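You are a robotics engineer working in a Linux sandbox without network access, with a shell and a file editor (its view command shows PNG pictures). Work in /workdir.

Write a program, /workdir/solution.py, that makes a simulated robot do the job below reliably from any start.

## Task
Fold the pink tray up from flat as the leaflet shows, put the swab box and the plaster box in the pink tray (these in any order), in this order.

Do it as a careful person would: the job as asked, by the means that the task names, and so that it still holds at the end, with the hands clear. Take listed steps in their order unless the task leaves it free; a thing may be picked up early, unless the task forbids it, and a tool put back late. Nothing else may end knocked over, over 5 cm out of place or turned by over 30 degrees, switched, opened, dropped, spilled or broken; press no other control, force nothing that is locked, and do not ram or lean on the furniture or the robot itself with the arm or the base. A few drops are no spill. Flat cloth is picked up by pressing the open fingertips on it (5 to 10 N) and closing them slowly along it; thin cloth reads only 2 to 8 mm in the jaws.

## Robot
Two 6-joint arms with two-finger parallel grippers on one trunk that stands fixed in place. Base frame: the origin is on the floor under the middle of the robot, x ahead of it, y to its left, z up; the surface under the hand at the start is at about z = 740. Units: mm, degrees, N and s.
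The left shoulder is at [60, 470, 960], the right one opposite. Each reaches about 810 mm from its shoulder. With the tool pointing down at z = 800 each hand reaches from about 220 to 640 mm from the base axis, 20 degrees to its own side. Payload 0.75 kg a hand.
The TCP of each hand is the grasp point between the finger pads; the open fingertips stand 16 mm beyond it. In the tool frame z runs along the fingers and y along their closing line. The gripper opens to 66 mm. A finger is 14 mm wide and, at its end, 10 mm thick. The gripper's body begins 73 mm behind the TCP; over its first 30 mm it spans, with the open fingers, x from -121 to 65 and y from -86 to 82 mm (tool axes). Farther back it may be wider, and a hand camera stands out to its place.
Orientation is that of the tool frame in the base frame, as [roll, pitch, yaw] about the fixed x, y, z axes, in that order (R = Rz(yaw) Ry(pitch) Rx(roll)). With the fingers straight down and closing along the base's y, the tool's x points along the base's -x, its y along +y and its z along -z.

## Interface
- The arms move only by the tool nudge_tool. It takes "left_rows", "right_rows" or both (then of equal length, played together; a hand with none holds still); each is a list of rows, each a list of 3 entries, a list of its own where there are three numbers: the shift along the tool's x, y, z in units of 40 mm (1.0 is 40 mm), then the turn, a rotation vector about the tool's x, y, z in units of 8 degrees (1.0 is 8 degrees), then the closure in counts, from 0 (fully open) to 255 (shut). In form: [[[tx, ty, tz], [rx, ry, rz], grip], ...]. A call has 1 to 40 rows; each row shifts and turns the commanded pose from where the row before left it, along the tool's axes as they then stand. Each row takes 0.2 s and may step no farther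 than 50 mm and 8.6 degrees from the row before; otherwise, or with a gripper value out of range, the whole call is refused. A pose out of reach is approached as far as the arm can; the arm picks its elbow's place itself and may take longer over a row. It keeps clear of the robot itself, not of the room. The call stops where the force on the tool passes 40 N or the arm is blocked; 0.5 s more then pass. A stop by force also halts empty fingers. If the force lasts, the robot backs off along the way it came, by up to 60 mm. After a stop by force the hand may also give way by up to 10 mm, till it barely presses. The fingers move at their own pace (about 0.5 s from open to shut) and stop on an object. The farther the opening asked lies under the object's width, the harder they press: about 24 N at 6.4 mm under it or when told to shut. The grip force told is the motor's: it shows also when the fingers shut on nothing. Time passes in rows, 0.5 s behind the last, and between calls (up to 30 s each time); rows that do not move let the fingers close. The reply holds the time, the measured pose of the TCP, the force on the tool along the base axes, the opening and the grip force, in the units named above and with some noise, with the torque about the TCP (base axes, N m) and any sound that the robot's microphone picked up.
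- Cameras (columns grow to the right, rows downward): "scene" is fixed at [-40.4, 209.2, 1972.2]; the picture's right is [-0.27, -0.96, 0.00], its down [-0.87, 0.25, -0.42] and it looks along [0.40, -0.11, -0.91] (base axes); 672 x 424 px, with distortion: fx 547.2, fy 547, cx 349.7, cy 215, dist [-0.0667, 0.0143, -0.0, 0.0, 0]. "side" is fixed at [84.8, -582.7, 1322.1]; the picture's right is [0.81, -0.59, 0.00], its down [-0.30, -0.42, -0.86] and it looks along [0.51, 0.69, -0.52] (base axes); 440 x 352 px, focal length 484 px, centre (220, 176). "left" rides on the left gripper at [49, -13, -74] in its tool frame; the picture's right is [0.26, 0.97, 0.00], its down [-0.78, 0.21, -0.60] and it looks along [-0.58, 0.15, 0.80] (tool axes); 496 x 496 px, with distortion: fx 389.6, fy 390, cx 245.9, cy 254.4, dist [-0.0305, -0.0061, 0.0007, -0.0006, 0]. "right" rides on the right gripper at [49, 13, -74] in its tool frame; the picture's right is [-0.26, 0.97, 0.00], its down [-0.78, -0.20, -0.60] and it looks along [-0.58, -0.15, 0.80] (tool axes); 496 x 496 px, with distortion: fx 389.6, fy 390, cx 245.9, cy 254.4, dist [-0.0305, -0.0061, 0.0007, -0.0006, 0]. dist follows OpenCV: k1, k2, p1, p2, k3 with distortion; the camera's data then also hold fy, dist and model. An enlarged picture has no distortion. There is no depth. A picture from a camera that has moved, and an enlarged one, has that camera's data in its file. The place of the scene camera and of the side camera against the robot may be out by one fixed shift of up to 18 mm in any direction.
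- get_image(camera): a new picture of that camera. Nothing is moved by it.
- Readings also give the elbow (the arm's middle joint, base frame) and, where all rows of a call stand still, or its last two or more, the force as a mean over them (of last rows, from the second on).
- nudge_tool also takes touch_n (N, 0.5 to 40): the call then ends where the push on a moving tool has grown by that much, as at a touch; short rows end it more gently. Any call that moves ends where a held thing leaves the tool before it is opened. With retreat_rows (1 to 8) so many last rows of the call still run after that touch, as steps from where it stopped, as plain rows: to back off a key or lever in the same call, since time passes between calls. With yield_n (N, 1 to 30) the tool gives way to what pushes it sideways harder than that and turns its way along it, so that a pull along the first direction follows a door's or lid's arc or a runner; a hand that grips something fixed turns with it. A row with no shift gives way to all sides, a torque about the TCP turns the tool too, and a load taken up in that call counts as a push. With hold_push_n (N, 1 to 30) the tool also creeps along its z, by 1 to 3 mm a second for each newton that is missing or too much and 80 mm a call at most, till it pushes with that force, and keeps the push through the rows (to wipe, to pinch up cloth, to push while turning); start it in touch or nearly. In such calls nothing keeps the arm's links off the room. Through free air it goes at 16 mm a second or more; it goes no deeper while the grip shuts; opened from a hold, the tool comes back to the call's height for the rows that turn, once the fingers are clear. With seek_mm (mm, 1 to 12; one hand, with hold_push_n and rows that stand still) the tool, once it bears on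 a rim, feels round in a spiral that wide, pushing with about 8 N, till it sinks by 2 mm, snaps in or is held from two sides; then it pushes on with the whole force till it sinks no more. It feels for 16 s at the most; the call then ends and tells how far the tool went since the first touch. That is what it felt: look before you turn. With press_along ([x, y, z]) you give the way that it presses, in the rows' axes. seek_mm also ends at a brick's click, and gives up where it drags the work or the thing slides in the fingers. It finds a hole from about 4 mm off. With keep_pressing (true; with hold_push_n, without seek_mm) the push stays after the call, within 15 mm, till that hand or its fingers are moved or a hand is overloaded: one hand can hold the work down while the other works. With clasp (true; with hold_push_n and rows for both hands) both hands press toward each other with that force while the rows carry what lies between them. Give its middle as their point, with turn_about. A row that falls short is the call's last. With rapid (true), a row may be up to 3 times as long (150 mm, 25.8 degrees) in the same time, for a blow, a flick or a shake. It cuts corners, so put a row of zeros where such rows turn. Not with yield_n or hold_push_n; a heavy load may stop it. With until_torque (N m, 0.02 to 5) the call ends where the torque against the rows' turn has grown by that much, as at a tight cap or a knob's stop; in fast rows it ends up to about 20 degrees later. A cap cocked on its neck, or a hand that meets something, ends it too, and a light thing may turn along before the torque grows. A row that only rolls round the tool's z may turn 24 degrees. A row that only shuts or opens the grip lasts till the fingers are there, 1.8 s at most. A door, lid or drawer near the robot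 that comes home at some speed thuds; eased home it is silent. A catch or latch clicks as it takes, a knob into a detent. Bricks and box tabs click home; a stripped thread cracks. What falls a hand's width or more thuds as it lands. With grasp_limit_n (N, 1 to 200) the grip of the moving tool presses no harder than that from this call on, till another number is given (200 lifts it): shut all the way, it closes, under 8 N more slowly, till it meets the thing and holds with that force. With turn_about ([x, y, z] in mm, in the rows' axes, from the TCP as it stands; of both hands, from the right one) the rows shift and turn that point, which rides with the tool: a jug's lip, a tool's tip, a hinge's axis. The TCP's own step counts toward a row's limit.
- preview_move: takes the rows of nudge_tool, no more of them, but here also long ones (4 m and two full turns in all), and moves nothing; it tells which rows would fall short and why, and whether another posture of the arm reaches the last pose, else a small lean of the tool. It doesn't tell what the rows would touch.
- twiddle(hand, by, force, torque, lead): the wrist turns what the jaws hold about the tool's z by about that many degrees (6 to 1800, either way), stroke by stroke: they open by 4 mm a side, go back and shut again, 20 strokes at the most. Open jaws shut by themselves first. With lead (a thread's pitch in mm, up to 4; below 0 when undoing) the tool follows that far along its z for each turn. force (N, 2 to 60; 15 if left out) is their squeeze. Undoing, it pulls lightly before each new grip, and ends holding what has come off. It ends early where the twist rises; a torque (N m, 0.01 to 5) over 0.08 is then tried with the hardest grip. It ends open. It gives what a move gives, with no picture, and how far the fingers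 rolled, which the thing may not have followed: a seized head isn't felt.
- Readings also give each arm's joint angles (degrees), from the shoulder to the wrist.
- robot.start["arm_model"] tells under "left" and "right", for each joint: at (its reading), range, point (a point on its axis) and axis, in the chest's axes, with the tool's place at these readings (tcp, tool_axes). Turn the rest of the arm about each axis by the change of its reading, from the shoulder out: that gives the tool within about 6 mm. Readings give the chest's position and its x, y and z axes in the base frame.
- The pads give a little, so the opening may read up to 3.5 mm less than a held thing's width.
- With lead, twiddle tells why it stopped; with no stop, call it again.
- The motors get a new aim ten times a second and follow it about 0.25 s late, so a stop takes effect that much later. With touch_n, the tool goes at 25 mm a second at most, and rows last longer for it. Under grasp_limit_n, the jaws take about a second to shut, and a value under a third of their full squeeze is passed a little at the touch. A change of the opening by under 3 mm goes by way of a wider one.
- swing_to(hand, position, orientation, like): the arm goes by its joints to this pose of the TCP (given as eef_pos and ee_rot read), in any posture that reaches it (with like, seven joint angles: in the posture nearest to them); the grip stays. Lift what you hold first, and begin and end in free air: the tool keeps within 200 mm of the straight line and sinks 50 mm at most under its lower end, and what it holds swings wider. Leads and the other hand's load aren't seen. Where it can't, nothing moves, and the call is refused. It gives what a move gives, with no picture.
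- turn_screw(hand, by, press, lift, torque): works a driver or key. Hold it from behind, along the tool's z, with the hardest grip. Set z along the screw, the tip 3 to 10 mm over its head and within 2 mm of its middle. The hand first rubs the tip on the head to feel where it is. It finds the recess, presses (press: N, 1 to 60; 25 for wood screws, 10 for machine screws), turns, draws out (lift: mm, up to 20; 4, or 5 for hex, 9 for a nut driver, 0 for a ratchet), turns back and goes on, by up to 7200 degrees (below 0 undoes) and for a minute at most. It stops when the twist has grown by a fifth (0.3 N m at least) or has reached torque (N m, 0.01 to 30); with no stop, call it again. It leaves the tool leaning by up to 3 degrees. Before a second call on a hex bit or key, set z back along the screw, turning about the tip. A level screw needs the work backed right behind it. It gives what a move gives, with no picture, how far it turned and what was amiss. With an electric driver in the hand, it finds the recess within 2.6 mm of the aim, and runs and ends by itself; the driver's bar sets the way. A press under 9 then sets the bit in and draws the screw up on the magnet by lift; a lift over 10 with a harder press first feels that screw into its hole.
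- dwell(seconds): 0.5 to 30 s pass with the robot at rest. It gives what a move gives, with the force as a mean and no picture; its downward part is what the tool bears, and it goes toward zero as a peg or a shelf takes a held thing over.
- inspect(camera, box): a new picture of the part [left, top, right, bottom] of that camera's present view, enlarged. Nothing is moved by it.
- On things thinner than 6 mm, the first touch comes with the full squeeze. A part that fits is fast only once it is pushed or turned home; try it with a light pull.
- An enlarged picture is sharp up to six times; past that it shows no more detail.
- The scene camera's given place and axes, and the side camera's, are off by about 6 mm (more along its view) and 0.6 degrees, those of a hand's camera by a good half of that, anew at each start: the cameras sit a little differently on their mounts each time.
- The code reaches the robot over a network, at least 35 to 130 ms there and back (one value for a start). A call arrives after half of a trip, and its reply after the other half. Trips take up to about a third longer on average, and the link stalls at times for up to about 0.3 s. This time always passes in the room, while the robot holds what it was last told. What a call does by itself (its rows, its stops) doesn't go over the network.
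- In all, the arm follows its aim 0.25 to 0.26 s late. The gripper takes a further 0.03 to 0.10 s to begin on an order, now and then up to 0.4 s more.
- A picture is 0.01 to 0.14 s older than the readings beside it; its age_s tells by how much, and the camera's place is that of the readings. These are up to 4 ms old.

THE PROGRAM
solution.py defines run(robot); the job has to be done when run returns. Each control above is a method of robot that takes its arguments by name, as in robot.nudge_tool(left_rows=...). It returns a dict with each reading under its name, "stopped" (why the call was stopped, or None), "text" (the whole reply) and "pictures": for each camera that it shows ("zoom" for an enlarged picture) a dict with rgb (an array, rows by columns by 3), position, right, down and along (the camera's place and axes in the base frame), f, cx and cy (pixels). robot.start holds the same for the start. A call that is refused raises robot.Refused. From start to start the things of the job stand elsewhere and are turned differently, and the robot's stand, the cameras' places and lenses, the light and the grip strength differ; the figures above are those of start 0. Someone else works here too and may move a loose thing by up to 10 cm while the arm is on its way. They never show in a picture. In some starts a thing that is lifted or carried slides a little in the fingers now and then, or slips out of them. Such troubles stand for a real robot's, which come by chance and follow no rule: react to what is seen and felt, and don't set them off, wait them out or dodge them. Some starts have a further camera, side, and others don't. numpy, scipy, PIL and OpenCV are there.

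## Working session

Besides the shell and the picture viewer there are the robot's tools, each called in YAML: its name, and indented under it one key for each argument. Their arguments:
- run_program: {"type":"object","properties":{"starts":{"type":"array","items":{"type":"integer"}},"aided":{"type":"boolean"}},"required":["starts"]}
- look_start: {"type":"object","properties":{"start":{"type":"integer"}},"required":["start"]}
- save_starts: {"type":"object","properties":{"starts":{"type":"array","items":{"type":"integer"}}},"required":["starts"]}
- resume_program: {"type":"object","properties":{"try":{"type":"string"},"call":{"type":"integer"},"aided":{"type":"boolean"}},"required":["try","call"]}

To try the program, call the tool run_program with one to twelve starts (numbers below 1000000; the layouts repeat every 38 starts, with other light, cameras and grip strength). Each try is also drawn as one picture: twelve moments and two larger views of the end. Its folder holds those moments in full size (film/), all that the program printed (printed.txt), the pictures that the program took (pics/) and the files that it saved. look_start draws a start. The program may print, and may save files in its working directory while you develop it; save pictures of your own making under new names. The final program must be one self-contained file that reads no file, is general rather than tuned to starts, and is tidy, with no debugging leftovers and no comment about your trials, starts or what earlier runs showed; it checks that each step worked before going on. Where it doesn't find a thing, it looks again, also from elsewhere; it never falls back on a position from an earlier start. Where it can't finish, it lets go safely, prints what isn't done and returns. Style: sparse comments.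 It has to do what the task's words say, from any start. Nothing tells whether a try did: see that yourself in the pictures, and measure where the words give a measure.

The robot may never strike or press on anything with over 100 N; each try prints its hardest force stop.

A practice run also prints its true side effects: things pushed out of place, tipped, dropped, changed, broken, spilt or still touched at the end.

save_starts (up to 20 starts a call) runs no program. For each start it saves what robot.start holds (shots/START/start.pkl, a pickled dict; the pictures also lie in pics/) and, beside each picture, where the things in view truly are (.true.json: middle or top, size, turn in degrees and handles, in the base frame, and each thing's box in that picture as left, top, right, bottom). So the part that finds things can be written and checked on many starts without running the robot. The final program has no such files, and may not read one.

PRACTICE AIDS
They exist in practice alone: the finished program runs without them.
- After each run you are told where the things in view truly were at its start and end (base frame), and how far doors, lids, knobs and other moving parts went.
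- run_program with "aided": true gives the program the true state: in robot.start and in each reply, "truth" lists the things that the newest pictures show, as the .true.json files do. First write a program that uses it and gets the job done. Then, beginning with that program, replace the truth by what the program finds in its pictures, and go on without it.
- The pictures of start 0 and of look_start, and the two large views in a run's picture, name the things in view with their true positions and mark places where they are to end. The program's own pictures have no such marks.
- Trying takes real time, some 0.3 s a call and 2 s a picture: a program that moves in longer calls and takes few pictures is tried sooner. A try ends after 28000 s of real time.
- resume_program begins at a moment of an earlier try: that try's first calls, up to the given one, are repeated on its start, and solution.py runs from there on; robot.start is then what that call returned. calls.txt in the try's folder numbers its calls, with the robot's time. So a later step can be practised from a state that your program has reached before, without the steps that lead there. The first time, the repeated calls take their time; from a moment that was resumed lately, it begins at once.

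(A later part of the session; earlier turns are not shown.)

```bash
cd /workdir && cat src/b_see.py
```

```text
# ---------------------------------------------------------------- shapes

CARD, WALL = 1.6, 47.2
HALF_LENGTH, HALF_WIDTH, EAR_HINGE, INSIDE = 90.8, 61., 88.4, 85.
PANELS = np.array([46.9, 4.8, 46.3])
EAR = np.array([(0, 2.5), (0, 45.6), (32.6, 43.6), (57.5, 30), (57.5, 6.3), (53.6, 2.5)])
FLAP = [np.array(half + [(r, -v) for r, v in half[::-1]]) for half in (
    [(0, 62.5), (46.9, 62.5)], [(0, 60), (4.8, 59)],
    [(0, 59), (46.3, 55.7), (46.3, 44), (48.3, 42.5), (48.3, 22.5), (46.3, 21)])]
QUARTER = np.array([(0, 108.2), (89, 108.2), (89, 106.6), (121, 104.6), (145.9, 91), (145.9, 67.3), (142, 63.5),
                    (138.7, 63.5), (138.7, 59), (188.8, 55.7), (188.8, 44.5), (190.8, 42.5), (190.8, 22.5),
                    (188.8, 20.5), (188.8, 0)])
SLOT = np.array([(84.8, 19.7), (84.8, 45.4), (88.5, 45.4), (88.5, 19.7), (84.8, 19.7)])
OUTLINE = np.concatenate([np.stack([loop[:-1], loop[1:]], 1) for u in SIGNS for v in SIGNS
                          for loop in ((QUARTER * [u, v])[::u * v], (SLOT * [u, v])[::u * v])])
SQUARE = np.array([(1, 1, 0), (1, -1, 0), (-1, -1, 0), (-1, 1, 0)])

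# A tray is x, y, yaw and its hinges; ends are -1 (front) and 1 (back), sides -1 (left) and 1 (right).
WALLS = {-1: 3, 1: 4}
EARS = {(-1, -1): 5, (-1, 1): 6, (1, -1): 7, (1, 1): 8}
FLAPS = {-1: [9, 10, 11], 1: [12, 13, 14]}
LEAST = np.r_[[-np.inf] * 3, 0, 0, [-50] * 4, np.zeros(6)]
FLAP_STATES = [(a, 2 * a, 0) for a in range(0, 22, 2)] + [
    (30, 50, 5), (30, 70, 30), (50, 55, 10), (50, 80, 45), (70, 60, 15), (70, 90, 45), (85, 95, 55), (88, 55, 123),
    (50, 40, 65), (30, 130, 30), (90, 88, 92)]

# A box is x, y, yaw and its size as it lies.
BOXES = ('swab box', 'plaster box')
SIZES = [(54, 86, 36), (36, 86, 54), (36, 54, 86)]
ON_RIM = (54, 86, 72)


def tray_shape(tray):
    """The card's faces and the cut edges that may face up."""
    faces, cuts = [SQUARE * [HALF_LENGTH, HALF_WIDTH, 0]], []
    for end in SIGNS:
        a, foot = tray[WALLS[end]], end * HALF_WIDTH * Y
        up, inward = np.array([0, end * cos(a), sin(a)]), np.array([0, -end * sin(a), cos(a)])
        faces.append(foot + np.array([(-89, 0), (-89, WALL), (89, WALL), (89, 0)]) @ [X, up])
        cuts.append(faces[-1][1:3])
        for side in SIGNS:
            b = tray[EARS[end, side]]
            faces.append(foot + side * EAR_HINGE * X + EAR @ [side * cos(b) * X + sin(b) * inward, up])
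            if tray[FLAPS[side]].sum() < 140:
                cuts.append(faces[-1][1:4])
    for side in SIGNS:
        foot = side * HALF_LENGTH * X
        for outline, length, a in zip(FLAP, PANELS, np.cumsum(tray[FLAPS[side]])):
            way = np.array([side * cos(a), 0, sin(a)])
            faces.append(foot + outline @ [way, Y])
            foot = foot + length * way
    frame = Frame(tray)
    return [[frame.world(points + CARD / 2 * Z) for points in part] for part in (faces, cuts)]


def box_shape(box):
    low = Frame(box).world(SQUARE * box[3:] / 2)
    top = low + box[5] * Z
    return [top] + [np.array([low[i - 1], low[i], top[i], top[i - 1]]) for i in range(4)], []


def footprint(box, margin=0):
    grid = np.array(list(itertools.product(np.linspace(-1, 1, 5), np.linspace(-1, 1, 7), [0])))
    return Frame(box).world(grid * (box[3:] / 2 + margin))


def flap_edge(angles):
    """How far the free edge of a side flap lies out from its foot, and how high."""
    return PANELS @ cos(np.cumsum(angles)), PANELS @ sin(np.cumsum(angles))


# ---------------------------------------------------------------- pictures

WOOD = np.array([.22, -.39], np.float32)
TINTS = {'wood': (0, 0), 'tray': (.11, .43), 'swab box': (-.53, .12), 'plaster box': (.19, -.22),
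         'grey': (-.22, .39), 'yellow': (-.08, -.6)}
CELL = 4
MAP = np.stack(np.meshgrid(np.arange(180., 720, CELL), np.arange(-480., 481, CELL), [TABLE], indexing='ij'), 3)[:, :, 0]


def blur(image, sigma):
    return cv2.GaussianBlur(image.astype(np.float32), (0, 0), sigma)


def distance_to(mask):
    return cv2.distanceTransform(np.uint8(mask == 0), cv2.DIST_L2, 3)


class View:
    """A picture, its camera, and how much each pixel looks like each thing (-1 to 1)."""

    def __init__(self, picture, woods, shift=0):
        f, rgb = picture['f'], picture['rgb']
        self.lens = np.array([[f, 0, picture['cx']], [0, picture.get('fy', f), picture['cy']], [0, 0, 1.]])
        if 'dist' in picture:
            rgb = cv2.undistort(rgb, self.lens, np.array(picture['dist'], float))
        self.place = np.array(picture['position'], float) + shift
        self.axes = Rotation.from_matrix(np.stack([picture[k] for k in ('right', 'down', 'along')], 1)).as_matrix()
        self.scale = f * abs(self.axes[2, 2]) / (self.place[2] - TABLE)
        self.image = blur(rgb, .8) + 3
        tint, light = np.log(self.image[..., ::2] / self.image[..., 1:2]), self.image.mean(2)
        wood, bright = WOOD, 80
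        for _ in range(4):
            near = (np.linalg.norm(tint[::4, ::4] - wood, axis=2) < .2) & (light[::4, ::4] > 35)
            if near.sum() > 200:
                wood, bright = np.median(tint[::4, ::4][near], 0), np.median(light[::4, ::4][near])
        woods.append(wood)
        tint, light = tint - np.median(woods, 0), light / bright
        far = np.array([np.hypot(tint[..., 0] - red, tint[..., 1] - blue) for red, blue in TINTS.values()])
        sure = np.clip(light * 6 - 1.8, 0, 1)
        self.like = {name: sure * np.clip(10 * (np.delete(far, i, 0).min(0) - far[i]), -1, 1)
                     for i, name in enumerate(TINTS)}
        white = (tint[..., 1] > .12) & (tint[..., 0] < -.04) & (light > 1.1)
        gap = cv2.getStructuringElement(cv2.MORPH_ELLIPSE, (2 * int(1.5 + 3 * self.scale) + 1,) * 2)
        for name in BOXES:
            colour = blur(self.like[name], 2 * self.scale) > .6
            self.like[name][white & (distance_to(colour) < 26 * self.scale)] = .4
            self.like[name] = cv2.morphologyEx(self.like[name], cv2.MORPH_CLOSE, gap)
            self.like['tray'][self.like[name] > .35] = 0
        self.strange = (far[0] > .25) | (light < .35)
        grey = rgb.mean(2)
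        self.rough = np.minimum(blur(np.abs(blur(grey, .6) - blur(grey, 1.6)), 1.2) / bright / .06, 1)

    def pixels(self, points):
        seen = (points - self.place) @ self.axes @ self.lens.T
        return seen[..., :2] / np.maximum(seen[..., 2:], 1)

    def sample(self, image, points):
        return ndimage.map_coordinates(image, np.moveaxis(self.pixels(points), -1, 0)[::-1], order=0)

    def on_card(self, pixels):
        rays = np.c_[pixels, np.ones(len(pixels))] @ np.linalg.inv(self.lens).T @ self.axes.T
        return self.place + rays * (TABLE + CARD - self.place[2]) / np.minimum(rays[:, 2:], -1e-3)

    def masks(self, shape):
        faces, cuts = ([np.round(self.pixels(points).clip(-9e3, 9e3) * 16).astype(np.int32) for points in part]
                       for part in shape)
        inside, edges = np.zeros((2, *self.rough.shape), np.uint8)
        for face in faces:
            cv2.fillPoly(inside, [face], 1, shift=4)
        cv2.polylines(edges, cuts, False, 1, shift=4)
        return inside, edges

    def score(self, name, shape):
        inside, edges = self.masks(shape)
        return sum(cv2.mean(image, mask)[0] * cv2.countNonZero(mask) * weight
                   for image, mask, weight in ((self.like[name], inside, 1), (self.rough, edges, 6)))

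    def match(self, name, shape):
        """Near 1 where the thing's colour fills a shape and ends with it."""
        away, like = distance_to(self.masks(shape)[0]) / self.scale, self.like[name]
        inside, around = like[away == 0], like[(away > 4) & (away < 20)]
        return (inside.sum() - 2 * (around > .6).sum()) / max(np.abs(inside).sum(), .3 * inside.size, 99)

    def peaks(self, name, height, width):
        """Where on the table a thing's colour lies thickest, best first."""
        heap = blur(self.sample(self.like[name], MAP + height * Z).clip(0), width / CELL)
        for _ in range(3):
            spot = MAP[np.unravel_index(heap.argmax(), heap.shape)]
            heap[np.linalg.norm(MAP - spot, axis=2) < 4 * width] = 0
            yield spot[:2]

    def rim(self):
        """Pixels where card meets wood, and the outward direction at each."""
        card = ndimage.binary_opening(self.like['tray'] > 0, iterations=2)
        loops = cv2.findContours(np.uint8(card), cv2.RETR_LIST, cv2.CHAIN_APPROX_NONE)[0]
        spots = np.concatenate([np.zeros((0, 2), int)] + [loop[::3, 0] for loop in loops if len(loop) > 25])
        spots = spots[((spots > 6) & (spots < np.array(card.shape[::-1]) - 7)).all(1)]
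        out = -np.stack(np.gradient(blur(card, 2))[::-1], 2)[spots[:, 1], spots[:, 0]]
        out /= np.linalg.norm(out, axis=1, keepdims=True) + 1e-9
        steps = np.arange(-6, 6.1, .5)
        across = np.moveaxis(spots[:, None] + steps[:, None] * out[:, None], 2, 0)[::-1]
        wood = ndimage.map_coordinates(np.float32(~self.strange), across, order=0)[:, 16:].mean(1) > .45
        fall = np.maximum(-np.diff(ndimage.map_coordinates(self.image[..., 2], across, order=1)), 0)
        fall = fall ** 2 * (np.abs(np.arange(24) - 3 - fall[:, 3:-5].argmax(1)[:, None]) <= 3)
        offset = fall @ (steps[:-1] + .25) / (fall.sum(1) + 1e-9)
        return (spots + offset[:, None] * out)[wood], out[wood]


class HandView(View):
    def __init__(self, picture, arm):
        super().__init__(picture, arm.woods)
        tcp, tool = arm.read_pose
        self.arm, self.q, self.mount = arm, arm.q, ((self.place - tcp) @ tool, tool.T @ self.axes)
        self.aim(arm.errors)

    def aim(self, errors):
        tcp, tool = self.arm.pose(self.q, errors)
        self.place, self.axes = tcp + tool @ (self.mount[0] + errors[15:18]), tool @ self.mount[1] @ turn(errors[18:])
        return self


def climb(score, guess, reach, scans=()):
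    """The best state near a guess; scans give whole ranges to try as well."""
    best = np.array(guess, float)
    top = score(best)

    def attempt(index, values):
        nonlocal best, top
        for value in values:
            trial = best.copy()
            trial[index] = value
            worth = score(trial)
            if worth > top:
                best, top = trial, worth

    for shrink in 1, .7, .5, .3, .2, .12, .06:
        for index, values in scans if shrink > .4 else ():
            attempt(index, values)
        for index in np.flatnonzero(reach):
            attempt(index, best[index] + np.array([-1, -.4, .4, 1]) * reach[index] * shrink)
    return best


def fit_box(view, name, box, sizes=()):
    turns = [np.r_[yaw, size] for size in sizes or [box[3:]] for yaw in box[2] + np.arange(-84, 90, 12)]
    return climb(lambda box: view.score(name, box_shape(box)), box, [12, 12, 8, 0, 0, 0], [([2, 3, 4, 5], turns)])


# An arm's errors: joint offsets, sag of the joints, shift of its foot, shift and turn of its camera.
DOUBT = np.r_[[1.5] * 6, 1e-3, .12, .2, .5, .5, 1e-3, 15, 15, 4, 3, 3, 3, .4, .4, .4]


def fit_errors(arm, sights, touches):
    """The errors that bring a hand's views of the flat blank onto its outline, or None."""
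    along = OUTLINE[:, 1] - OUTLINE[:, 0]
    lengths = np.linalg.norm(along, axis=1)
    along /= lengths[:, None]
    normals = along @ [[0, 1], [-1, 0]]
    rims = [view.rim() for view, _ in sights]

    def overlap(errors):
        return sum(view.aim(errors).score('tray', tray_shape(tray)) for view, tray in sights)

    def spots(errors, step=0):
        return np.concatenate([Frame(tray).local(view.aim(errors).on_card(pixels + step * out))[:, :2]
                               for (view, tray), (pixels, out) in zip(sights, rims)])

    def misses(errors):
        heights = [tcp[2] + tool[2] @ corner(tool) - TABLE - CARD for tcp, tool in (arm.pose(q, errors) for q in touches)]
        return np.r_[((spots(errors) - OUTLINE[nearest, 0]) * normals[nearest]).sum(1) / pixel, heights]

    errors = arm.errors
    if sum(len(pixels) for pixels, _ in rims) < 100:
        return None
    if not errors.any():
        errors = climb(overlap, errors, np.r_[np.zeros(5), 3, np.zeros(6), 20, 20, np.zeros(7)])
    for width in 30, 20, 14, 10, 7, 5, 3, 2, 1.5, 1, 1, 1:
        seen = spots(errors)
        out = spots(errors, 1) - seen
        size = np.linalg.norm(out, axis=1) + 1e-9
        gaps = seen[:, None] - OUTLINE[:, 0]
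        gaps -= np.clip((gaps * along).sum(2), 0, lengths)[..., None] * along
        gaps = np.linalg.norm(gaps, axis=2) + 200 * (out @ normals.T < .3 * size[:, None])
        nearest = gaps.argmin(1)
        pixel = np.maximum((out * normals[nearest]).sum(1), .3 * size)
        gaps, miss = gaps.min(1) / pixel, misses(errors)
        slopes = np.stack([(misses(errors + step) - miss) * 1e3 for step in np.diag(DOUBT) * 1e-3], 1)
        trusted = slopes.T * np.r_[1 / (1 + (gaps / width) ** 2) ** 2 / (12 * width ** 2), [2] * len(touches)]
        errors = errors - DOUBT * np.linalg.solve(trusted @ slopes + np.eye(len(DOUBT)), trusted @ miss + errors / DOUBT)
    return errors if (gaps < 2).mean() > .35 and np.abs(errors / DOUBT).max() < 6 else None


# ---------------------------------------------------------------- looking

LEVEL = (0, 0, -90)
HAND_BODY = np.array([(x, y, -78) for x in range(-130, 81, 15) for y in range(-90, 91, 15) if min(abs(x), abs(y)) < 36])
CALIBRATION = ((0, -5, 0, 70, -30, 150), (-45, 10, -10, 70, -20, 120), (-90, 25, 0, 90, -20, 130),
               (-135, 15, 15, 60, -50, 130), (-180, 25, 0, 60, -40, 110), (-175, 5, -10, 70, 20, 120),
               (-265, 5, -5, 110, 30, 120))


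class Eyes:
    """Keeps the places of the tray and the boxes, in the scene camera's frame, and matches the arms to it."""

    def __init__(self, body):
        self.body, self.shift, self.woods = body, np.zeros(3), []
        self.tray, self.locked, self.boxes, self.fallen = np.zeros(15), [], {}, set()
        self.sights, self.touches = ({arm: [] for arm in body.arms} for _ in range(2))

    def aside(self, arm):
        level = Frame(LEVEL, arm.side)
        spot = level(400, 285, 170)
        if np.linalg.norm(arm.point(q=arm.aim) - spot) > 40:
            arm.rise(110)
            arm.swing(spot, level.tool(-90, 4))

    def park(self):
        for arm in self.body.arms:
            self.aside(arm)
        self.body.move()

    def scene(self):
        self.whole = View(self.body.call('get_image', camera='scene')['pictures']['scene'], self.woods, self.shift)
        return self.whole

    def zoom(self, points):
        spots, size = self.whole.pixels(points), self.whole.rough.shape[::-1]
        low = np.clip(spots.min(0) - 8, 0, np.subtract(size, 40))
        box = np.r_[low, np.clip(spots.max(0) + 8, low + 40, size)].astype(int).tolist()
        return View(self.body.call('inspect', camera='scene', box=box)['pictures']['zoom'], self.woods, self.shift)

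    def glance(self, arm):
        return HandView(self.body.call('get_image', camera=arm.name)['pictures'][arm.name], arm)

    def from_hand(self, arm, point, tool):
        for _ in range(20):
            if arm.reaches(arm.solve(point, tool, give=12), 2):
                break
            point = point + 15 * unit((arm.shoulder - point) * [1, 1, 0])
        arm.swing(point, tool, opening=66)
        arm.wait(1)
        self.body.move()
        return self.glance(arm)

    def peek(self, arm, target, tool, distance=185):
        """A slanting view of a place."""
        arm.rise(110)
        return self.from_hand(arm, np.maximum(target - distance * tool @ arm.gaze, [300, -999, TABLE + 125]), tool)

    def overviews(self):
        yield self.scene()
        for u, arm in itertools.product((60, 230), self.body.arms):
            level = Frame(LEVEL, arm.side)
            view = self.peek(arm, level(u, 500, 0), level.tool(-75), 280)
            self.park()
            yield view

    def zoom_tray(self):
        ends = np.concatenate([SQUARE * [205, 70, 0], SQUARE * [150, 115, 0], SQUARE * [190, 100, 0] + 50 * Z])
        return self.zoom(Frame(self.tray).world(ends))

    def fit_tray(self, scans=(), slant=None):
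        view = self.zoom_tray()
        axes = slant and slant.axes

        def score(state):
            if (state[:15] < LEAST).any():
                return -np.inf
            shape = tray_shape(state)
            if not slant:
                return view.score('tray', shape)
            slant.axes = axes @ turn([*state[15:], 0])
            return view.score('tray', shape) + slant.score('tray', shape)

        # A hinge that lies flat is freed only by the scan after a stroke on it.
        reach = np.r_[6, 6, 2, 6 * (self.tray[3:] != 0), [.4 * bool(slant)] * 2]
        reach[self.locked] = 0
        for index, _ in scans:
            reach[index] = 6
        start = np.r_[self.tray, 0, 0]
        state = climb(score, start, reach, scans)
        if view.match('tray', tray_shape(state)) < .93:
            shifted = climb(score, start, np.r_[35, 35, 10, np.zeros(14)], scans)
            state = max(state, climb(score, shifted, reach, scans), key=score)
        self.tray = state[:15]
        return view.match('tray', tray_shape(self.tray)) > .65

    def find_tray(self, scans=()):
        for view in self.overviews():
            self.tray[:3] = *next(view.peaks('tray', 0, 60)), -90
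            self.tray = climb(lambda tray: view.score('tray', tray_shape(tray)), self.tray,
                              np.r_[40, 40, 20, np.zeros(12)], [(2, np.arange(-174, 0, 8))])
            if self.fit_tray(scans):
                return
        raise Trouble('the tray cannot be made out')

    def follow_tray(self, scans=(), slant=None):
        self.park()
        before = self.tray.copy()
        if not self.fit_tray(scans, slant):
            self.tray = before.copy()
            self.find_tray(scans)
        if np.abs(self.tray - before)[:2].max() > 12:
            self.fit_tray(scans, slant)

    def flap_in_hand(self, arm, angles):
        """The tray, with the flap that this hand is folding, as the hand's own camera sees it."""
        view, tray, reach = self.glance(arm), self.tray.copy(), np.r_[2, 2, np.zeros(13)]
        tray[FLAPS[arm.side]], reach[FLAPS[arm.side]] = angles, (8, 8, 0)
        return climb(lambda tray: view.score('tray', tray_shape(tray)), tray, reach)

    def gauge(self):
        """The blank's known size tells how far off the scene camera really is."""
        view = self.zoom_tray()
        place, ray = view.place, unit(Frame(self.tray).origin - view.place)

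        def score(state):
            view.place = place + state[15] * ray
            return view.score('tray', tray_shape(state))

        state = climb(score, np.r_[self.tray, 0], np.r_[3, 3, 1, np.zeros(12), 20])
        self.tray, self.shift = state[:15], self.shift + state[15] * ray

    def within(self, points, margin=0):
        return (np.abs(Frame(self.tray).local(points)[:, :2]) - margin < [HALF_LENGTH, HALF_WIDTH]).all(1)

    def survey(self):
        """Finds the boxes, and marks in the scene picture whatever else stands about."""
        missing = list(BOXES)
        for view in self.overviews():
            for name in list(missing):
                sizes = SIZES if name in self.fallen else SIZES[:1]
                fits = [fit_box(view, name, np.r_[spot, 0, sizes[0]]) for spot in view.peaks(name, 30, 18)]
                box = max(fits, key=lambda box: view.match(name, box_shape(box)))
                near = self.zoom(Frame(box).world(SQUARE * 80 + 20 * Z)) if view is self.whole else view
                box = fit_box(near, name, box, sizes)
                if name in self.fallen and 0 < self.within(footprint(box, -8)).mean() < 1:
                    box = fit_box(near, name, np.r_[box[:3], ON_RIM])
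                if near.match(name, box_shape(box)) > .45:
                    self.boxes[name] = box
                    missing.remove(name)
            if not missing:
                break
        else:
            raise Trouble(f'the {missing[0]} cannot be found')
        known = sum(self.whole.masks(shape)[0] for shape in (tray_shape(self.tray), *map(box_shape, self.boxes.values())))
        others = self.whole.strange & (distance_to(known) > 7 * self.whole.scale)
        not_leaflet = np.maximum(self.whole.like['grey'], self.whole.like['tray']) <= 0
        self.clutter = np.uint8(ndimage.binary_opening(others, np.ones((2, 2))))
        self.things = np.uint8(distance_to(ndimage.binary_opening(others & not_leaflet, np.ones((3, 3)))) < 4)

    def cluttered(self, points):
        return self.whole.sample(self.clutter, points) > 0

    def risk(self, point, tool):
        """Grows with how much of the gripper's body, where it is low, seems to stand over other things."""
        body = point + (HAND_BODY - TIP) @ tool.T
        return 6 * int(self.whole.sample(self.things, body[body[:, 2] < TABLE + 150]).sum())

    def calibrate(self, arm, closely):
        before = self.tray.copy()
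        tray, level = Frame(before, arm.side), Frame(LEVEL, arm.side)
        if closely:
            views = [self.from_hand(arm, tray(*stance[3:]), tray.tool(*stance[:3])) for stance in CALIBRATION]
        else:
            views = [self.peek(arm, tray(100, 0, 0), level.tool(*stance), 160)
                     for stance in ((-20, 0, 0), (-90, 15, -5), (-170, 15, 0))]
        self.follow_tray()
        if np.abs(self.tray - before).max() > 3:
            return False
        sights = self.sights[arm] + [(view, (before + self.tray) / 2) for view in views]
        errors = fit_errors(arm, sights, self.touches[arm])
        if errors is not None:
            arm.errors, self.sights[arm] = errors, sights
        return errors is not None
```

```bash
cd /workdir && sed -n 1,330p src/c_work.py
```

```text
# ---------------------------------------------------------------- strokes

BENCH_X, GRIP_DEPTH, CARRY = 382, 17, 72
FOOT = np.array([HALF_LENGTH, 0, CARD / 2])

# Outer wall, top and inner wall of a flap as it rolls over, the finger's reach along it and the jaws' slack.
# The top is creased first; otherwise it stays half folded on the ears and holds the tabs above their slots.
CREASE = np.array([(31, 52, 11, 32, 60), (27, 78, 11, 32, 60), (27, 102, 11, 32, 60), (33, 62, 10, 32, 60)], float)
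RAISE = np.array([CREASE[-1], (56, 58, 10, 32, 60)])
ROLL = np.array([RAISE[-1], (77, 56, 10, 32, 60), (85, 61, 10, 32, 60), (86, 80, 11, 32, 30), (87, 97, 16, 32, 12),
                 (89, 103, 30, 33, 4), (90, 102, 45, 40, 1), (89, 100, 56, 49, 0)])


def slope(angle):
    return np.array([cos(angle), 0, sin(angle)])


def inward(tray):
    """The tool's axis toward the tray's middle while a hand works on a flap."""
    return np.sign(-tray.axes[:, 0] @ tray.tool(90)[:, 1]) * Y


class Hands:
    def __init__(self, body, eyes):
        self.body, self.eyes, self.move = body, eyes, body.move
        self.unseen = np.zeros(6)

    def other(self, arm):
        return self.body.on(-arm.side)

    def let_go(self):
        for _ in range(4):
            try:
                for arm in self.body.arms:
                    arm.forget()
                for arm in sorted(self.body.arms, key=lambda arm: bool(arm.pin)):
                    if arm.opening > 0 and arm.point()[2] < TABLE + 90:
                        arm.line(opening=66)
                        arm.wait(3)
                    arm.rise(90, 8)
                    self.move()
                return self.eyes.park()
            except Trouble as trouble:
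                print(f'Backing off: {trouble}')
        raise Trouble('the hands do not come free')

    def press(self, arms, force, height):
        for _ in range(6):
            for arm in arms:
                at = corner(arm.pose(arm.aim)[1])
                arm.line(np.r_[arm.point(at, arm.aim)[:2], arm.point(at)[2] - .5], at=at, push=-force * Z, rows=4, step=3)
            self.move()
            if min(arm.point()[2] for arm in arms) < TABLE + height - 20:
                break
            if all(arm.force[2] > .6 * force and abs(arm.point()[2] - arm.point(q=arm.aim)[2]) < 2 for arm in arms):
                return
        raise Trouble('the fingers do not feel what they should press on')

    def slide(self, arms, start, goal, force):
        """Moves what the fingertips press on from one pose to another."""
        at = {arm: corner(arm.pose(arm.aim)[1]) for arm in arms}
        spot = {arm: Frame(start).local(arm.point(at[arm])) for arm in arms}
        load, lag = dict.fromkeys(arms, force), dict.fromkeys(arms, 0 * Z)
        steps = int(max(np.linalg.norm(Frame(goal)(*p) - Frame(start)(*p)) for p in spot.values()) / 6) + 1
        last, jolts = Frame(start), 0
        for k in np.r_[.2, .5, 1:steps + 1, steps, steps]:
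            frame = Frame(start[:3] + (goal[:3] - start[:3]) * k / steps)
            for arm in arms:
                way, behind = ((f(*spot[arm]) - arm.point(at[arm])) * [1, 1, 0] for f in (frame, last))
                lag[arm] = np.clip(lag[arm] + .4 * behind, -5, 5)
                load[arm] += np.clip(.5 * (1.2 * force - arm.force[2]), -5, 3)
                push = -load[arm] * Z + min(k + .5, 1.5) * .35 * force * way / (np.linalg.norm(way) + 1)
                arm.line(frame(*spot[arm]) + lag[arm], at=at[arm], push=push, rows=2)
            if not self.move('force' if jolts < 2 else None):
                jolts, load, lag = jolts + 1, dict.fromkeys(arms, force), dict.fromkeys(arms, 0 * Z)
            last = frame

    def drag(self, goal):
        tray, arms = self.eyes.tray, self.body.arms
        span = 52 if tray[3:].max() > 45 else 95
        for arm in arms:
            frame, tool = Frame(tray, arm.side), Frame(LEVEL, arm.side).tool(-90, 20, -8)
            arm.swing(frame(span, 0, 85), tool, corner(tool), 0)
            arm.line(frame(span, 0, 8), at=corner(tool), step=10)
        self.move()
        self.press(arms, 10, CARD)
        first = [arm.q for arm in arms]
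        self.slide(arms, tray, goal, 7.5)
        for arm, q in zip(arms, first):
            self.eyes.touches[arm] += [q, arm.q]
        tray[:3] = goal

    def hold(self, arm, u, v, force, *stance):
        """Pins the tray's floor; gives the tray's frame as the other arm will meet it."""
        tray = Frame(self.eyes.tray, arm.side)
        tool = tray.tool(*stance)
        at = corner(tool)
        arm.swing(tray(u, v, 85), tool, at, 0)
        arm.line(tray(u, v, 12), at=at, step=12)
        arm.line(tray(u, v, CARD), at=at, step=3)
        arm.wait(1)
        arm.line(push=-force * Z, rows=5)
        self.move()
        if arm.point(at)[2] > TABLE + 12:
            raise Trouble('the holding finger does not reach the floor')
        arm.pin = arm.aim, arm.push
        return Frame(tray.pose + 2.7 * unit((tray.origin - arm.shoulder) * [1, 1, 0]), -arm.side)

    def lift_edge(self, arm, edge, tool, at, start, end, preload, aside=0, brace=4):
        """Presses the shut fingers against a cut edge and carries it up; edge(angle) is its point and direction."""
        point, way = edge(start)
        out, height = unit(way * [1, 1, 0]), point[2] - TABLE
        below = min(height + 1.5, 16) * Z
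        arm.swing(np.r_[point[:2], TABLE + 80] + 9 * out, tool(start), at, 0)
        self.move()
        arm.line(point - below + 9 * out + 11 * Z, at=at, step=12)
        arm.line(point - below + 6.5 * out, at=at, step=3)
        arm.wait(1)
        self.move()
        if height < 12:
            below = (point - arm.point(at)) * Z
        arm.line(point - below, at=at, step=2, push=aside - preload * way)
        arm.wait(1)
        self.other(arm).line(push=self.other(arm).push + brace * out - .7 * aside, rows=3)
        self.move()
        for a in np.r_[start + np.arange(1, 14, 1.4), np.arange(start + 15, end, 3), end]:
            point, way = edge(a)
            arm.line(point - below, tool(a), at, push=(aside - preload * way) * np.clip((80 - a) / 45, 0, 1))
            if start < 28 and len(arm.plan) == 14:
                self.move()
        arm.wait(1)
        self.move()

    @staticmethod
    def wall_edge(tray, end, u):
        def edge(a, radius=WALL):
            way = np.array([0, end * cos(a), sin(a)])
            return tray.world([u, end * HALF_WIDTH, CARD / 2] + radius * way), tray.axes @ way
        return edge

    def lift_wall(self, arm, end, preload):
        holder = self.other(arm)
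        tray = self.hold(holder, 16, 3, 19, -105, 35, -10) if end > 0 else self.hold(holder, 8, 15, 19, -60, 41, 15)
        edge = self.wall_edge(tray, end, 16 if end > 0 else 12)

        def tool(a):
            return tray.tool(-180, np.interp(a, [30, 80], [20 if end > 0 else 12, 24]), -3 * end)

        at = corner(tool(0), -edge(0)[1] - Z)
        self.lift_edge(arm, edge, tool, at, self.eyes.tray[WALLS[end]], 72, preload, -2 * tray.axes[:, 0], 6.5)
        for a, radius in (62, 54), (48, 58), (35, 62):
            arm.line(edge(a, radius)[0], at=at, push=0 * Z, step=9)
        arm.rise(75)
        self.move()

    def fold_wall(self, arm, end, over):
        """Bends a raised wall far past upright, so that it springs back to upright."""
        tray, start = self.hold(self.other(arm), 38, -35 * end, 13, -180, 24), self.eyes.tray[WALLS[end]]
        edge, tool = self.wall_edge(tray, end, 32), tray.tool(-180, 16, -3 * end)
        at = corner(tool, -edge(0)[1] - Z)
        self.lift_edge(arm, edge, lambda a: tool, at, start, max(start + 18, 90), 2 * (start < 50))
        for a in np.linspace(95, over, 11):
            arm.line(edge(a, 33)[0] + .8 * edge(a - 90)[1], tray.tool(-174, 16, end * (a - 110) / 6), at,
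                     push=np.clip((a - 100) / 6, 0, 9) * edge(a + 90)[1])
        arm.wait(1)
        self.move()
        for a in np.linspace(over, 75, 7):
            arm.line(edge(a, 33 + (over - a) / 4)[0], at=at, push=np.clip((a - 130) / 6, 0, 9) * edge(a + 90)[1])
        arm.rise(75)
        self.move()

    def fold_ear(self, arm, end, over):
        tray, start = self.hold(self.other(arm), 48, -38 * end, 16, -180, 26), self.eyes.tray[EARS[end, arm.side]]

        def stance(a, height, gap=0):
            way = np.array([-sin(a), -end * cos(a), 0])
            tool = tray.tool(-90, 4 - 16 * way[0], np.clip(-15 * way[1], -11, 6 if end > 0 else 15))
            point = [EAR_HINGE + 42 * cos(a), end * (HALF_WIDTH - 42 * sin(a)), height] - (gap + .8) * way
            return tray.world(point), tool, corner(tool, .035 * tray.axes @ way)

        arm.swing(*stance(start, 85, 19), opening=0)
        arm.line(*stance(start, 60, 19), step=9)
        arm.line(*stance(start, 14, 16), step=6)
        self.move()
        for a in np.linspace(start, over, int((over - start) / 7) + 2):
            arm.line(*stance(a, np.interp(a, [0, 40, 90, 165], [14, 17, 17, 8])), step=5)
            if len(arm.plan) > 13:
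                self.move()
        arm.wait(1)
        self.move()
        for a in np.linspace(over, 60, 9):
            arm.line(*stance(a, 9))
        arm.rise(75)
        self.move()

    def straighten(self, arm):
        tray = self.hold(self.other(arm), 45, 0, 18, -180, 22)
        for end in 1, -1:
            tool = tray.tool(-90, 18, 4 * end)
            at = corner(tool, -end * tray.axes[:, 1]) * [1, 0, 1]
            clear = end * (HALF_WIDTH + WALL * cos(self.eyes.tray[WALLS[end]]) + 18)
            arm.swing(tray(45, clear, 75), tool, at, 0)
            arm.line(tray(45, clear, 34), at=at, step=7)
            arm.line(tray(45, 56 * end, 34), at=at, step=4)
            arm.wait(1)
            self.move()
            arm.line(tray(45, 83 * end, 34), at=at, step=7)
            arm.rise(75)
            self.move()

    def lift_flap(self, arm, preload):
        tray, rest = self.hold(self.other(arm), -5, 0, 15, -180, 24), self.eyes.tray[FLAPS[arm.side]].cumsum()

        def edge(a):
            bent = rest + [np.interp(a, [0, 30, 75], [0, 17, 27]), np.interp(a, [0, 30, 75], [0, 24, 66]), a]
            return tray(92.3 + PANELS @ cos(bent), 0, CARD / 2 + PANELS @ sin(bent)), tray.axes @ slope(bent[2])

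        out, tool = tray.axes[:, 0], tray.tool(90, -4)
        at = corner(tool, -out) * [0, 1, 1]
        self.lift_edge(arm, edge, lambda a: tool, at, 0, 75 - rest[2], preload)
        arm.line(edge(58 - rest[2])[0] + 14 * out, at=at, push=0 * Z, step=5)
        arm.rise(85)
        self.move()

    @staticmethod
    def reach(arm, tray, point, lean, opening, thickness=8.5, heading=90, **pace):
        """Places the tip of the finger that is nearer the tray's middle."""
        arm.line(tray.world(point), tray.tool(heading, lean), TIP + inward(tray) * (opening / 2 + thickness), opening, **pace)

    def roll_along(self, arm, tray, path):
        for before, after in zip(path, path[1:]):
            for outer, top, inner, along, slack in np.linspace(before, after, 5)[1:]:
                way = outer + top + inner
                lean = np.interp(way, [90, 130], [-2, min(10, 90 - outer)])
                apex, past = FOOT + PANELS[0] * slope(outer), way > 180 - lean
                point = apex + PANELS[1] * slope(outer + top) + (along - 8.5 * past) * slope(way) + .8 * slope(way - 90)
                opening = np.clip((apex - point) @ slope(-lean) + .8 + slack, 6, 66)
                self.reach(arm, tray, point, lean, opening, 8.5 * (not past))
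            self.move('left the tool')

    def roll_flap(self, arm):
        """One finger rolls a lifted flap over the ears and down into the tray."""
        tray = self.hold(self.other(arm), 40, 0, 15, -180, 24)
        far, high = flap_edge(self.eyes.tray[FLAPS[arm.side]])
        low = max(high - 12, 8)
        arm.swing(tray(HALF_LENGTH + far + 14, 0, 85), tray.tool(72, 12), TIP + 8.5 * inward(tray), 0)
        self.move()
        self.reach(arm, tray, [HALF_LENGTH + far + 14, 0, low], 12, 0, heading=72, step=7)
        self.reach(arm, tray, [HALF_LENGTH + far - 4, 0, low], 12, 0, heading=72, step=4)
        self.move()
        radius, first = np.hypot(far, high), np.degrees(np.arctan2(high, far))
        for k in np.linspace(0, 1, 12)[1:]:
            lean, edge = 12 - 14 * k, (radius + k * (min(radius, 83) - radius)) * slope(first + 4 + k * (58 - first))
            self.reach(arm, tray, HALF_LENGTH * X + edge - (12 - k) * slope(90 - lean), lean,
                       66 * np.clip(1.5 * k - .5, 0, 1), heading=72 + 18 * k)
        self.move()
        self.roll_along(arm, tray, CREASE)
        self.roll_along(arm, tray, RAISE)

        # The finger sticks where it has met the card; the rest of the path has to suit that place.
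        seen, path = self.eyes.flap_in_hand(arm, (54, 62, 10)), ROLL.copy()
        outer, top = seen[FLAPS[arm.side][:2]]
        finger = Frame(seen, arm.side).local(arm.point(TIP + inward(tray) * (arm.width / 2 + 8.5)))
        along = np.linalg.norm((finger - FOOT - PANELS[0] * slope(outer) - PANELS[1] * slope(outer + top))[::2])
        path[1:-1, 3] += np.clip(along - 31, -10, 4)
        self.roll_along(arm, tray, path)
        self.pinch_flap(arm, tray)

    def close_flap(self, arm):
        """Straddles a flap that has sprung half open again and closes it between both fingers."""
        tray, start = self.hold(self.other(arm), 50, 0, 15, -180, 26), self.eyes.tray[FLAPS[arm.side][0]]
        at = TIP - 31 * inward(tray)
        arc = [np.maximum(FOOT + 48 * slope(a) - 11 * Z, 3 * Z) for a in np.linspace(start, 88, 12)]
        arm.swing(tray(arc[0][0] + 8, 0, 90), tray.tool(90, 13), at, 62)
        arm.line(tray.world(arc[0] + 8 * X), at=at, step=7)
        self.move()
        for point in arc:
            arm.line(tray.world(point), at=at, step=4)
        self.move()
        self.reach(arm, tray, FOOT + [-27, 0, 47], 15, 29, 0, rows=7)
        self.move()
        self.roll_along(arm, tray, ROLL[-4:] * [1, 1, 1, 1, 0])
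        self.pinch_flap(arm, tray)

    def pinch_flap(self, arm, tray):
        """Pinches a rolled flap's two walls together and strokes them down till the tabs click."""
        clicks = self.body.clicks

        def then(rest, *point, **line):
            arm.line(*point, **line)
            arm.wait(rest)
            self.move('left the tool')

        for force in 12, 17, 20:
            arm.line(tray(EAR_HINGE, 0, 12), tray.tool(90), opening=min(arm.opening, 10), rows=6)
            then(3, opening=0)
            if arm.width > 7.5:
                then(2, tray(EAR_HINGE, 0, 13), push=8 * Z, rows=4)
            then(1, arm.point(), push=0 * Z, rows=2)
            arm.line(arm.point() - 2 * Z, push=-force * Z, rows=4)
            then(4, opening=4)
            arm.line(arm.point(), push=0 * Z, rows=3)
            then(2, opening=10)
            if self.body.clicks >= clicks + 2:
                break
        then(2, arm.point(q=arm.aim) - 8 * tray.axes[:, 0] + 8 * Z, opening=66, rows=3)
        arm.rise(85)
        self.move()

    def seat_tabs(self, arm, u, v, force):
        tray = Frame(self.eyes.tray, arm.side)
        arm.swing(tray(u, v, 80), tray.tool(-90, 2), opening=0)
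        arm.line(tray(u, v, 51), step=6)
        self.move()
        self.press([arm], force, 48)
        arm.wait(2)
        self.move()
        arm.rise(75)
        self.move()

    def hover(self, arm, name, point, tool):
        """Looks at a box from just above it and gives its pose as this hand sees it."""
        arm.swing(point + 110 * Z - 30 * tool[:, 2], tool, opening=66)
        view, box = self.eyes.from_hand(arm, point - 45 * tool[:, 2] + 15 * Z, tool), self.eyes.boxes[name]
        seen = fit_box(view, name, box)
        if view.match(name, box_shape(seen)) > .4 and np.abs(seen - box).max() < 14:
            return seen
        confirmed, self.unseen = np.abs(self.unseen - box).max() < 5, box
        if confirmed:
            return box
```

```bash
cd /workdir && sed -n 331,660p src/c_work.py
```

```text
        raise Trouble(f'the {name} is not where it was')

    def slide_box(self, name, arm, tool, goal, on_blank):
        box = self.eyes.boxes[name]
        if on_blank:
            self.hold(self.other(arm), 70, -35, 17, -90, 24, -8)
        seen = self.hover(arm, name, Frame(box)(0, 0, box[5]), tool)
        top = Frame(seen)(0, 0, box[5]) - 8 * unit(Frame(goal).origin - Frame(box).origin)
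        arm.line(top + 25 * Z, at=corner(tool), opening=0, rows=4)
        arm.line(top + 5 * Z, at=corner(tool), step=6)
        self.move()
        self.press([arm], 7, box[5])
        self.slide([arm], box, goal, 7)

    def grasp_poses(self, box, way, lean, slot):
        box_frame, tray, height = Frame(box), Frame(self.eyes.tray), box[5] - GRIP_DEPTH
        return ((box_frame(0, 0, height), box_frame.tool(90 * way, 0, lean * way)),
                (tray(slot, 0, height + CARD), tray.tool(-90, 0, -lean)))

    def lower(self, arm, point, tool, short=GRIP_DEPTH + 3):
        arm.line(point + 12 * Z, tool, step=8)
        arm.line(point, step=4)
        arm.wait(1)
        self.move()
        if arm.point()[2] > point[2] + short:
            raise Trouble('something is in the way below the hand')

    def pack(self, name, arm, *grasp):
        box = self.eyes.boxes[name]
        point, tool = self.grasp_poses(box, *grasp)[0]
        take, put = self.grasp_poses(self.hover(arm, name, point + GRIP_DEPTH * Z, tool), *grasp)
        arm.line(take[0] + (GRIP_DEPTH + 14) * Z, take[1], step=8)
        self.move()
        self.lower(arm, *take, 8)
        arm.line(opening=24)
        arm.wait(4)
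        self.move()
        if arm.width < 31:
            raise Trouble(f'the fingers missed the {name}')
        try:
            arm.line(take[0] + CARRY * Z, step=9)
            self.move()
            arm.swing(put[0] + CARRY * Z, put[1])
            arm.wait(1)
            self.move()
            self.lower(arm, *put)
        except Trouble:
            arm.forget()
            if arm.width > 31:
                arm.rise(take[0][2] - TABLE + CARRY, 8)
                arm.swing(take[0] + CARRY * Z, take[1])
                self.lower(arm, *take)
            raise
        arm.line(opening=arm.width + 8)
        arm.wait(3)
        arm.rise(max(80, box[5] + 25), 7)
        self.move()


# ---------------------------------------------------------------- the job

# Room on the table for the flat blank and the fingers: least u, most u and most v, on the lifting arm's side.
WORK_ROOM = np.array([(-152, 152, 117), (-228, 228, 68), (-5, 48, 143)])
EASY = 52
SHIFTS = np.array(sorted(itertools.product(range(-200, 201, 10), repeat=2), key=np.linalg.norm)[3:])


class Job:
    def __init__(self, robot):
        self.body = Body(robot)
        self.eyes = Eyes(self.body)
        self.hands = Hands(self.body, self.eyes)
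        self.to_do = ['folding the tray'] + [f'packing the {name}' for name in BOXES]

    def attempt(self, stroke, *arguments):
        """Gives the trouble that ended a stroke early, if any."""
        try:
            stroke(*arguments)
        except Trouble as trouble:
            print(f'{stroke.__name__}: {trouble}')
            self.hands.let_go()
            return trouble

    def look_round(self):
        self.eyes.follow_tray()
        self.eyes.survey()

    def choose_bench(self):
        """The place for the folding: within both arms' reach and clear of the things on either side."""
        offset = np.mean([arm.errors[12:14] for arm in self.body.arms], 0)
        band = MAP[np.abs(MAP[:, 0, 0] - offset[0] - BENCH_X - 30) < 110]
        crowd = np.minimum(self.eyes.cluttered(band + 50 * Z).sum(0), 6)

        def cost(y):
            return crowd @ np.exp((200 - np.abs(band[0, :, 1] - offset[1] - y)) / 35) + (y / 40) ** 2

        y = min(np.r_[-85:-19:5, 20:91:5], key=cost)
        self.bench, self.lifter = np.r_[offset + [BENCH_X, y], -90], self.body.on(-y)

    def room(self, box, tray):
        u, v = Frame(tray, self.lifter.side).local(footprint(box)).T[:2, :, None]
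        return np.max([WORK_ROOM[:, 0] - u, u - WORK_ROOM[:, 1], np.abs(v) - WORK_ROOM[:, 2]], 0).min()

    def taken(self, points, name):
        """Which points lie in the other box or in the tray's walls."""
        other = next(box for key, box in self.eyes.boxes.items() if key != name)
        hit = (np.abs(Frame(other).local(points)[:, :2]) < other[3:5] / 2).all(1)
        if self.eyes.tray[3:].max() < 45:
            return hit
        reach = np.abs(Frame(self.eyes.tray).local(points)[:, :2])
        return hit | ((reach < [HALF_LENGTH + 4, HALF_WIDTH + 6]).all(1) & (reach > [INSIDE - 1, HALF_WIDTH - 3]).any(1))

    def slides(self, name, good):
        """Free places that are good and that a box can slide to, nearest first."""
        box = self.eyes.boxes[name]

        def blocked(box):
            points = footprint(box, 4)
            return (self.taken(points, name) | self.eyes.cluttered(points)).sum()

        for shift in SHIFTS:
            goal = box + np.r_[shift, np.zeros(4)]
            path = np.linspace(box, goal, int(np.linalg.norm(shift) / 15) + 2)
            if not blocked(goal) and max(map(blocked, path)) <= blocked(box) and good(goal):
                yield goal

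    def shift_box(self, name, good):
        box, ways = self.eyes.boxes[name], []
        for goal in itertools.islice(self.slides(name, good), 6):
            tops = [Frame(place)(0, 0, box[5]) for place in (box, goal)]
            for arm, bearing, heading in itertools.product(self.body.arms, range(-90, 91, 45), range(-120, 121, 30)):
                way = arm.shoulder - tops[0]
                frame = Frame([0, 0, np.degrees(np.arctan2(way[1], way[0])) + bearing])
                for lean in range(6, 47, 5):
                    tool = frame.tool(heading - bearing, lean)
                    if all(arm.reaches(arm.solve(top, tool, give=0), 5) for top in tops):
                        cost = lean + (abs(heading) + abs(bearing)) / 20 + np.linalg.norm(goal - box) / 4
                        ways.append((cost + sum(self.eyes.risk(top, tool) for top in tops), arm, tool, goal))
                        break
        if ways:
            on_blank = self.eyes.tray[3:].max() < 45 and self.room(box, self.eyes.tray) < -4
            self.attempt(self.hands.slide_box, name, *min(ways, key=lambda way: way[0])[1:], on_blank)
            self.look_round()
        return bool(ways)

    def clear_room(self, tray, margin=0):
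        for _ in range(8):
            in_way = [name for name, box in self.eyes.boxes.items() if self.room(box, tray) < margin]
            if not any(self.shift_box(name, lambda box: self.room(box, tray) > margin + wish)
                       for wish in (10, 4) for name in in_way):
                return

    def bring_to_bench(self):
        for _ in range(8):
            self.clear_room(self.bench, 4)
            miss = self.eyes.tray[:3] - self.bench
            if -5 < miss[0] < 8 and abs(miss[1]) < 15 and abs(miss[2]) < 4 and self.eyes.touches[self.lifter]:
                return
            self.attempt(self.hands.drag, self.bench)
            self.look_round()
        raise Trouble('the blank does not stay where it can be folded')

    def stroke(self, stroke, *arguments, scans=(), peek=None):
        """Clears the room for a stroke on the tray, makes it and sees what came of it."""
        if (np.abs(self.eyes.tray[:3] - self.bench) > [38, 35, 10]).any() or self.eyes.tray[0] < self.bench[0] - 9:
            self.bring_to_bench()
        if self.eyes.tray[WALLS[1]] < 45:
            self.clear_room(self.eyes.tray.copy(), -3)
        trouble, slant = self.attempt(stroke, *arguments), None
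        if peek:
            arm, spot, heading = peek
            tray = Frame(self.eyes.tray, arm.side)
            self.eyes.aside(self.hands.other(arm))
            slant = self.eyes.peek(arm, tray(*spot), tray.tool(heading))
        self.eyes.follow_tray(scans, slant)
        if trouble:
            self.eyes.survey()
        if isinstance(trouble, OutOfReach):
            self.bring_to_bench()

    def raise_wall(self, end):
        hinge, ears = WALLS[end], [EARS[end, side] for side in SIGNS]
        scans = [(hinge, np.arange(0, 101, 5))]
        peek = self.hands.other(self.lifter), (90, 60 * end, 0), -15
        preloads = itertools.cycle((5, 3, 7, 9, 4, 1) if end > 0 else (12, 10, 13, 8, 11, 6))
        over = 178 if end > 0 else 168
        for _ in range(10):
            angle = self.eyes.tray[hinge]
            if angle > (79 if over < 190 else 73):
                return
            if angle < 19:
                self.stroke(self.hands.lift_wall, self.lifter, end, next(preloads), scans=scans, peek=peek)
                continue
            over = min(over + (88 - angle) * (angle > 60), 192)
            self.stroke(self.hands.fold_wall, self.lifter, end, over, peek=peek,
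                        scans=scans + [(ears, [(a, a) for a in range(-40, 11, 8)])])
        raise Trouble('a long wall does not stay up')

    def tuck_ear(self, side, end):
        hinge, over = EARS[end, side], 170
        for _ in range(5):
            angle = self.eyes.tray[hinge]
            if angle > 78:
                return
            over = min(over + (90 - angle) * (angle > 50), 184)
            self.stroke(self.hands.fold_ear, self.body.on(side), end, over, scans=[(hinge, np.arange(-40, 131, 6))])
        raise Trouble('an ear does not stay in')

    def close_side(self, side):
        arm, hinges, clicks = self.body.on(side), FLAPS[side], self.body.clicks
        ears = [EARS[end, side] for end in SIGNS]
        look = dict(scans=[(hinges, FLAP_STATES)], peek=(arm, (140, 0, 0), 90))
        preloads = itertools.cycle((9, 7, 11, 5, 13))
        presses = [(86, 0, 14), (84, 30, 18), (84, -30, 18), (82, 0, 24), (88, 0, 24)]
        for _ in range(12):
            angles, clicked = self.eyes.tray[hinges], self.body.clicks >= clicks + 2
            closed = angles[0] > 76
            if closed and (clicked or not presses):
                self.eyes.tray[hinges + ears] = *FLAP_STATES[-1], 90, 90
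                self.eyes.locked += hinges + ears
                return None if clicked else print('The tabs of one side were not heard to click home.')
            if closed:
                self.stroke(self.hands.seat_tabs, arm, *presses.pop(0), scans=look['scans'])
            elif angles[2] > 28:
                self.stroke(self.hands.close_flap, arm, **look)
            elif flap_edge(angles)[1] < 14:
                self.stroke(self.hands.lift_flap, arm, next(preloads), **look)
            else:
                self.stroke(self.hands.roll_flap, arm, **look)
        raise Trouble('a side does not close')

    def fold(self):
        self.eyes.park()
        self.eyes.find_tray()
        self.eyes.gauge()
        for arm in self.body.arms:
            any(self.eyes.calibrate(arm, False) for _ in range(2))
        self.eyes.survey()
        self.choose_bench()
        for arm in self.body.arms:
            for _ in range(3):
                self.bring_to_bench()
                if self.eyes.calibrate(arm, True):
                    break
            else:
                raise Trouble(f'the {arm.name} camera does not make out the blank')
        self.bench[0] = BENCH_X + np.mean([arm.errors[12] for arm in self.body.arms])
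        self.bring_to_bench()
        for end in SIGNS:
            self.raise_wall(end)
        for side, end in itertools.product((1, -1), repeat=2):
            self.tuck_ear(side, end)
        for _ in range(3):
            self.stroke(self.hands.straighten, self.lifter)
            if min(self.eyes.tray[list(WALLS.values())]) > 78:
                break
        for side in 1, -1:
            self.close_side(side)

    def stowed(self, name):
        box = self.eyes.boxes[name]
        return box[5] != ON_RIM[2] and self.eyes.within(footprint(box), 8).all()

    def slots(self, name):
        """Where along the tray a box and the fingers round it have room."""
        other = next(key for key in BOXES if key != name)
        if not self.stowed(other):
            return [-38, 38]
        u = Frame(self.eyes.tray).local(footprint(self.eyes.boxes[other]))[:, 0]
        gaps = (-INSIDE, u.min()), (u.max(), INSIDE)
        return [(low + high) / 2 for low, high in gaps if high - low > self.eyes.boxes[name][3] + 24]

    def grasps(self, name, box):
        """Ways to take a box and set it into the tray, each with its cost."""
        fingers = Frame(box).world(np.array(list(itertools.product((-47, -40, -33, 33, 40, 47), (-11, 11), [0]))))
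        if box[5] < ON_RIM[2] and self.taken(fingers, name).any():
            return
        for arm, way, slot in itertools.product(self.body.arms, SIGNS, self.slots(name)):
            for lean in range(0, 36, 5):
                poses = self.hands.grasp_poses(box, way, lean, slot)
                joints = [arm.solve(*pose, give=7) for pose in poses]
                if all(arm.reaches(q, 2) for q in joints):
                    tilts = [np.linalg.norm(turn_of(arm.pose(q)[1].T @ tool)) for q, (_, tool) in zip(joints, poses)]
                    cost = lean + 3 * sum(tilts) + self.eyes.risk(*poses[0]) + 12 * (slot * arm.side < 0)
                    yield cost, arm, way, lean, slot

    def pack(self):
        self.look_round()
        for _ in range(12):
            outside = [name for name in BOXES if not self.stowed(name)]
            self.to_do = [f'packing the {name}' for name in outside]
            if not outside:
                return
            names = outside if self.slots(outside[0]) else [name for name in BOXES if name not in outside]
            ways = [(cost, name, *way) for name in names for cost, *way in self.grasps(name, self.eyes.boxes[name])]
            best = min(ways, key=lambda way: way[0], default=[np.inf])
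            if best[0] > EASY and any(self.shift_box(name, lambda box: any(
                    way[0] < EASY - 8 for way in self.grasps(name, box))) for name in names):
                continue
            if not ways:
                break
            if self.attempt(self.hands.pack, *best[1:]):
                self.eyes.fallen.add(best[1])
            self.look_round()
        raise Trouble('a box cannot be brought into the tray')


def run(robot):
    job = Job(robot)
    try:
        job.fold()
        job.to_do.pop(0)
        job.pack()
        print('The tray is folded and holds both boxes.')
    except Trouble as trouble:
        print(f'Stopped because {trouble}. Not done: {", ".join(job.to_do)}.')
        try:
            job.hands.let_go()
        except Trouble as trouble:
            print(f'At the end {trouble}.')
```

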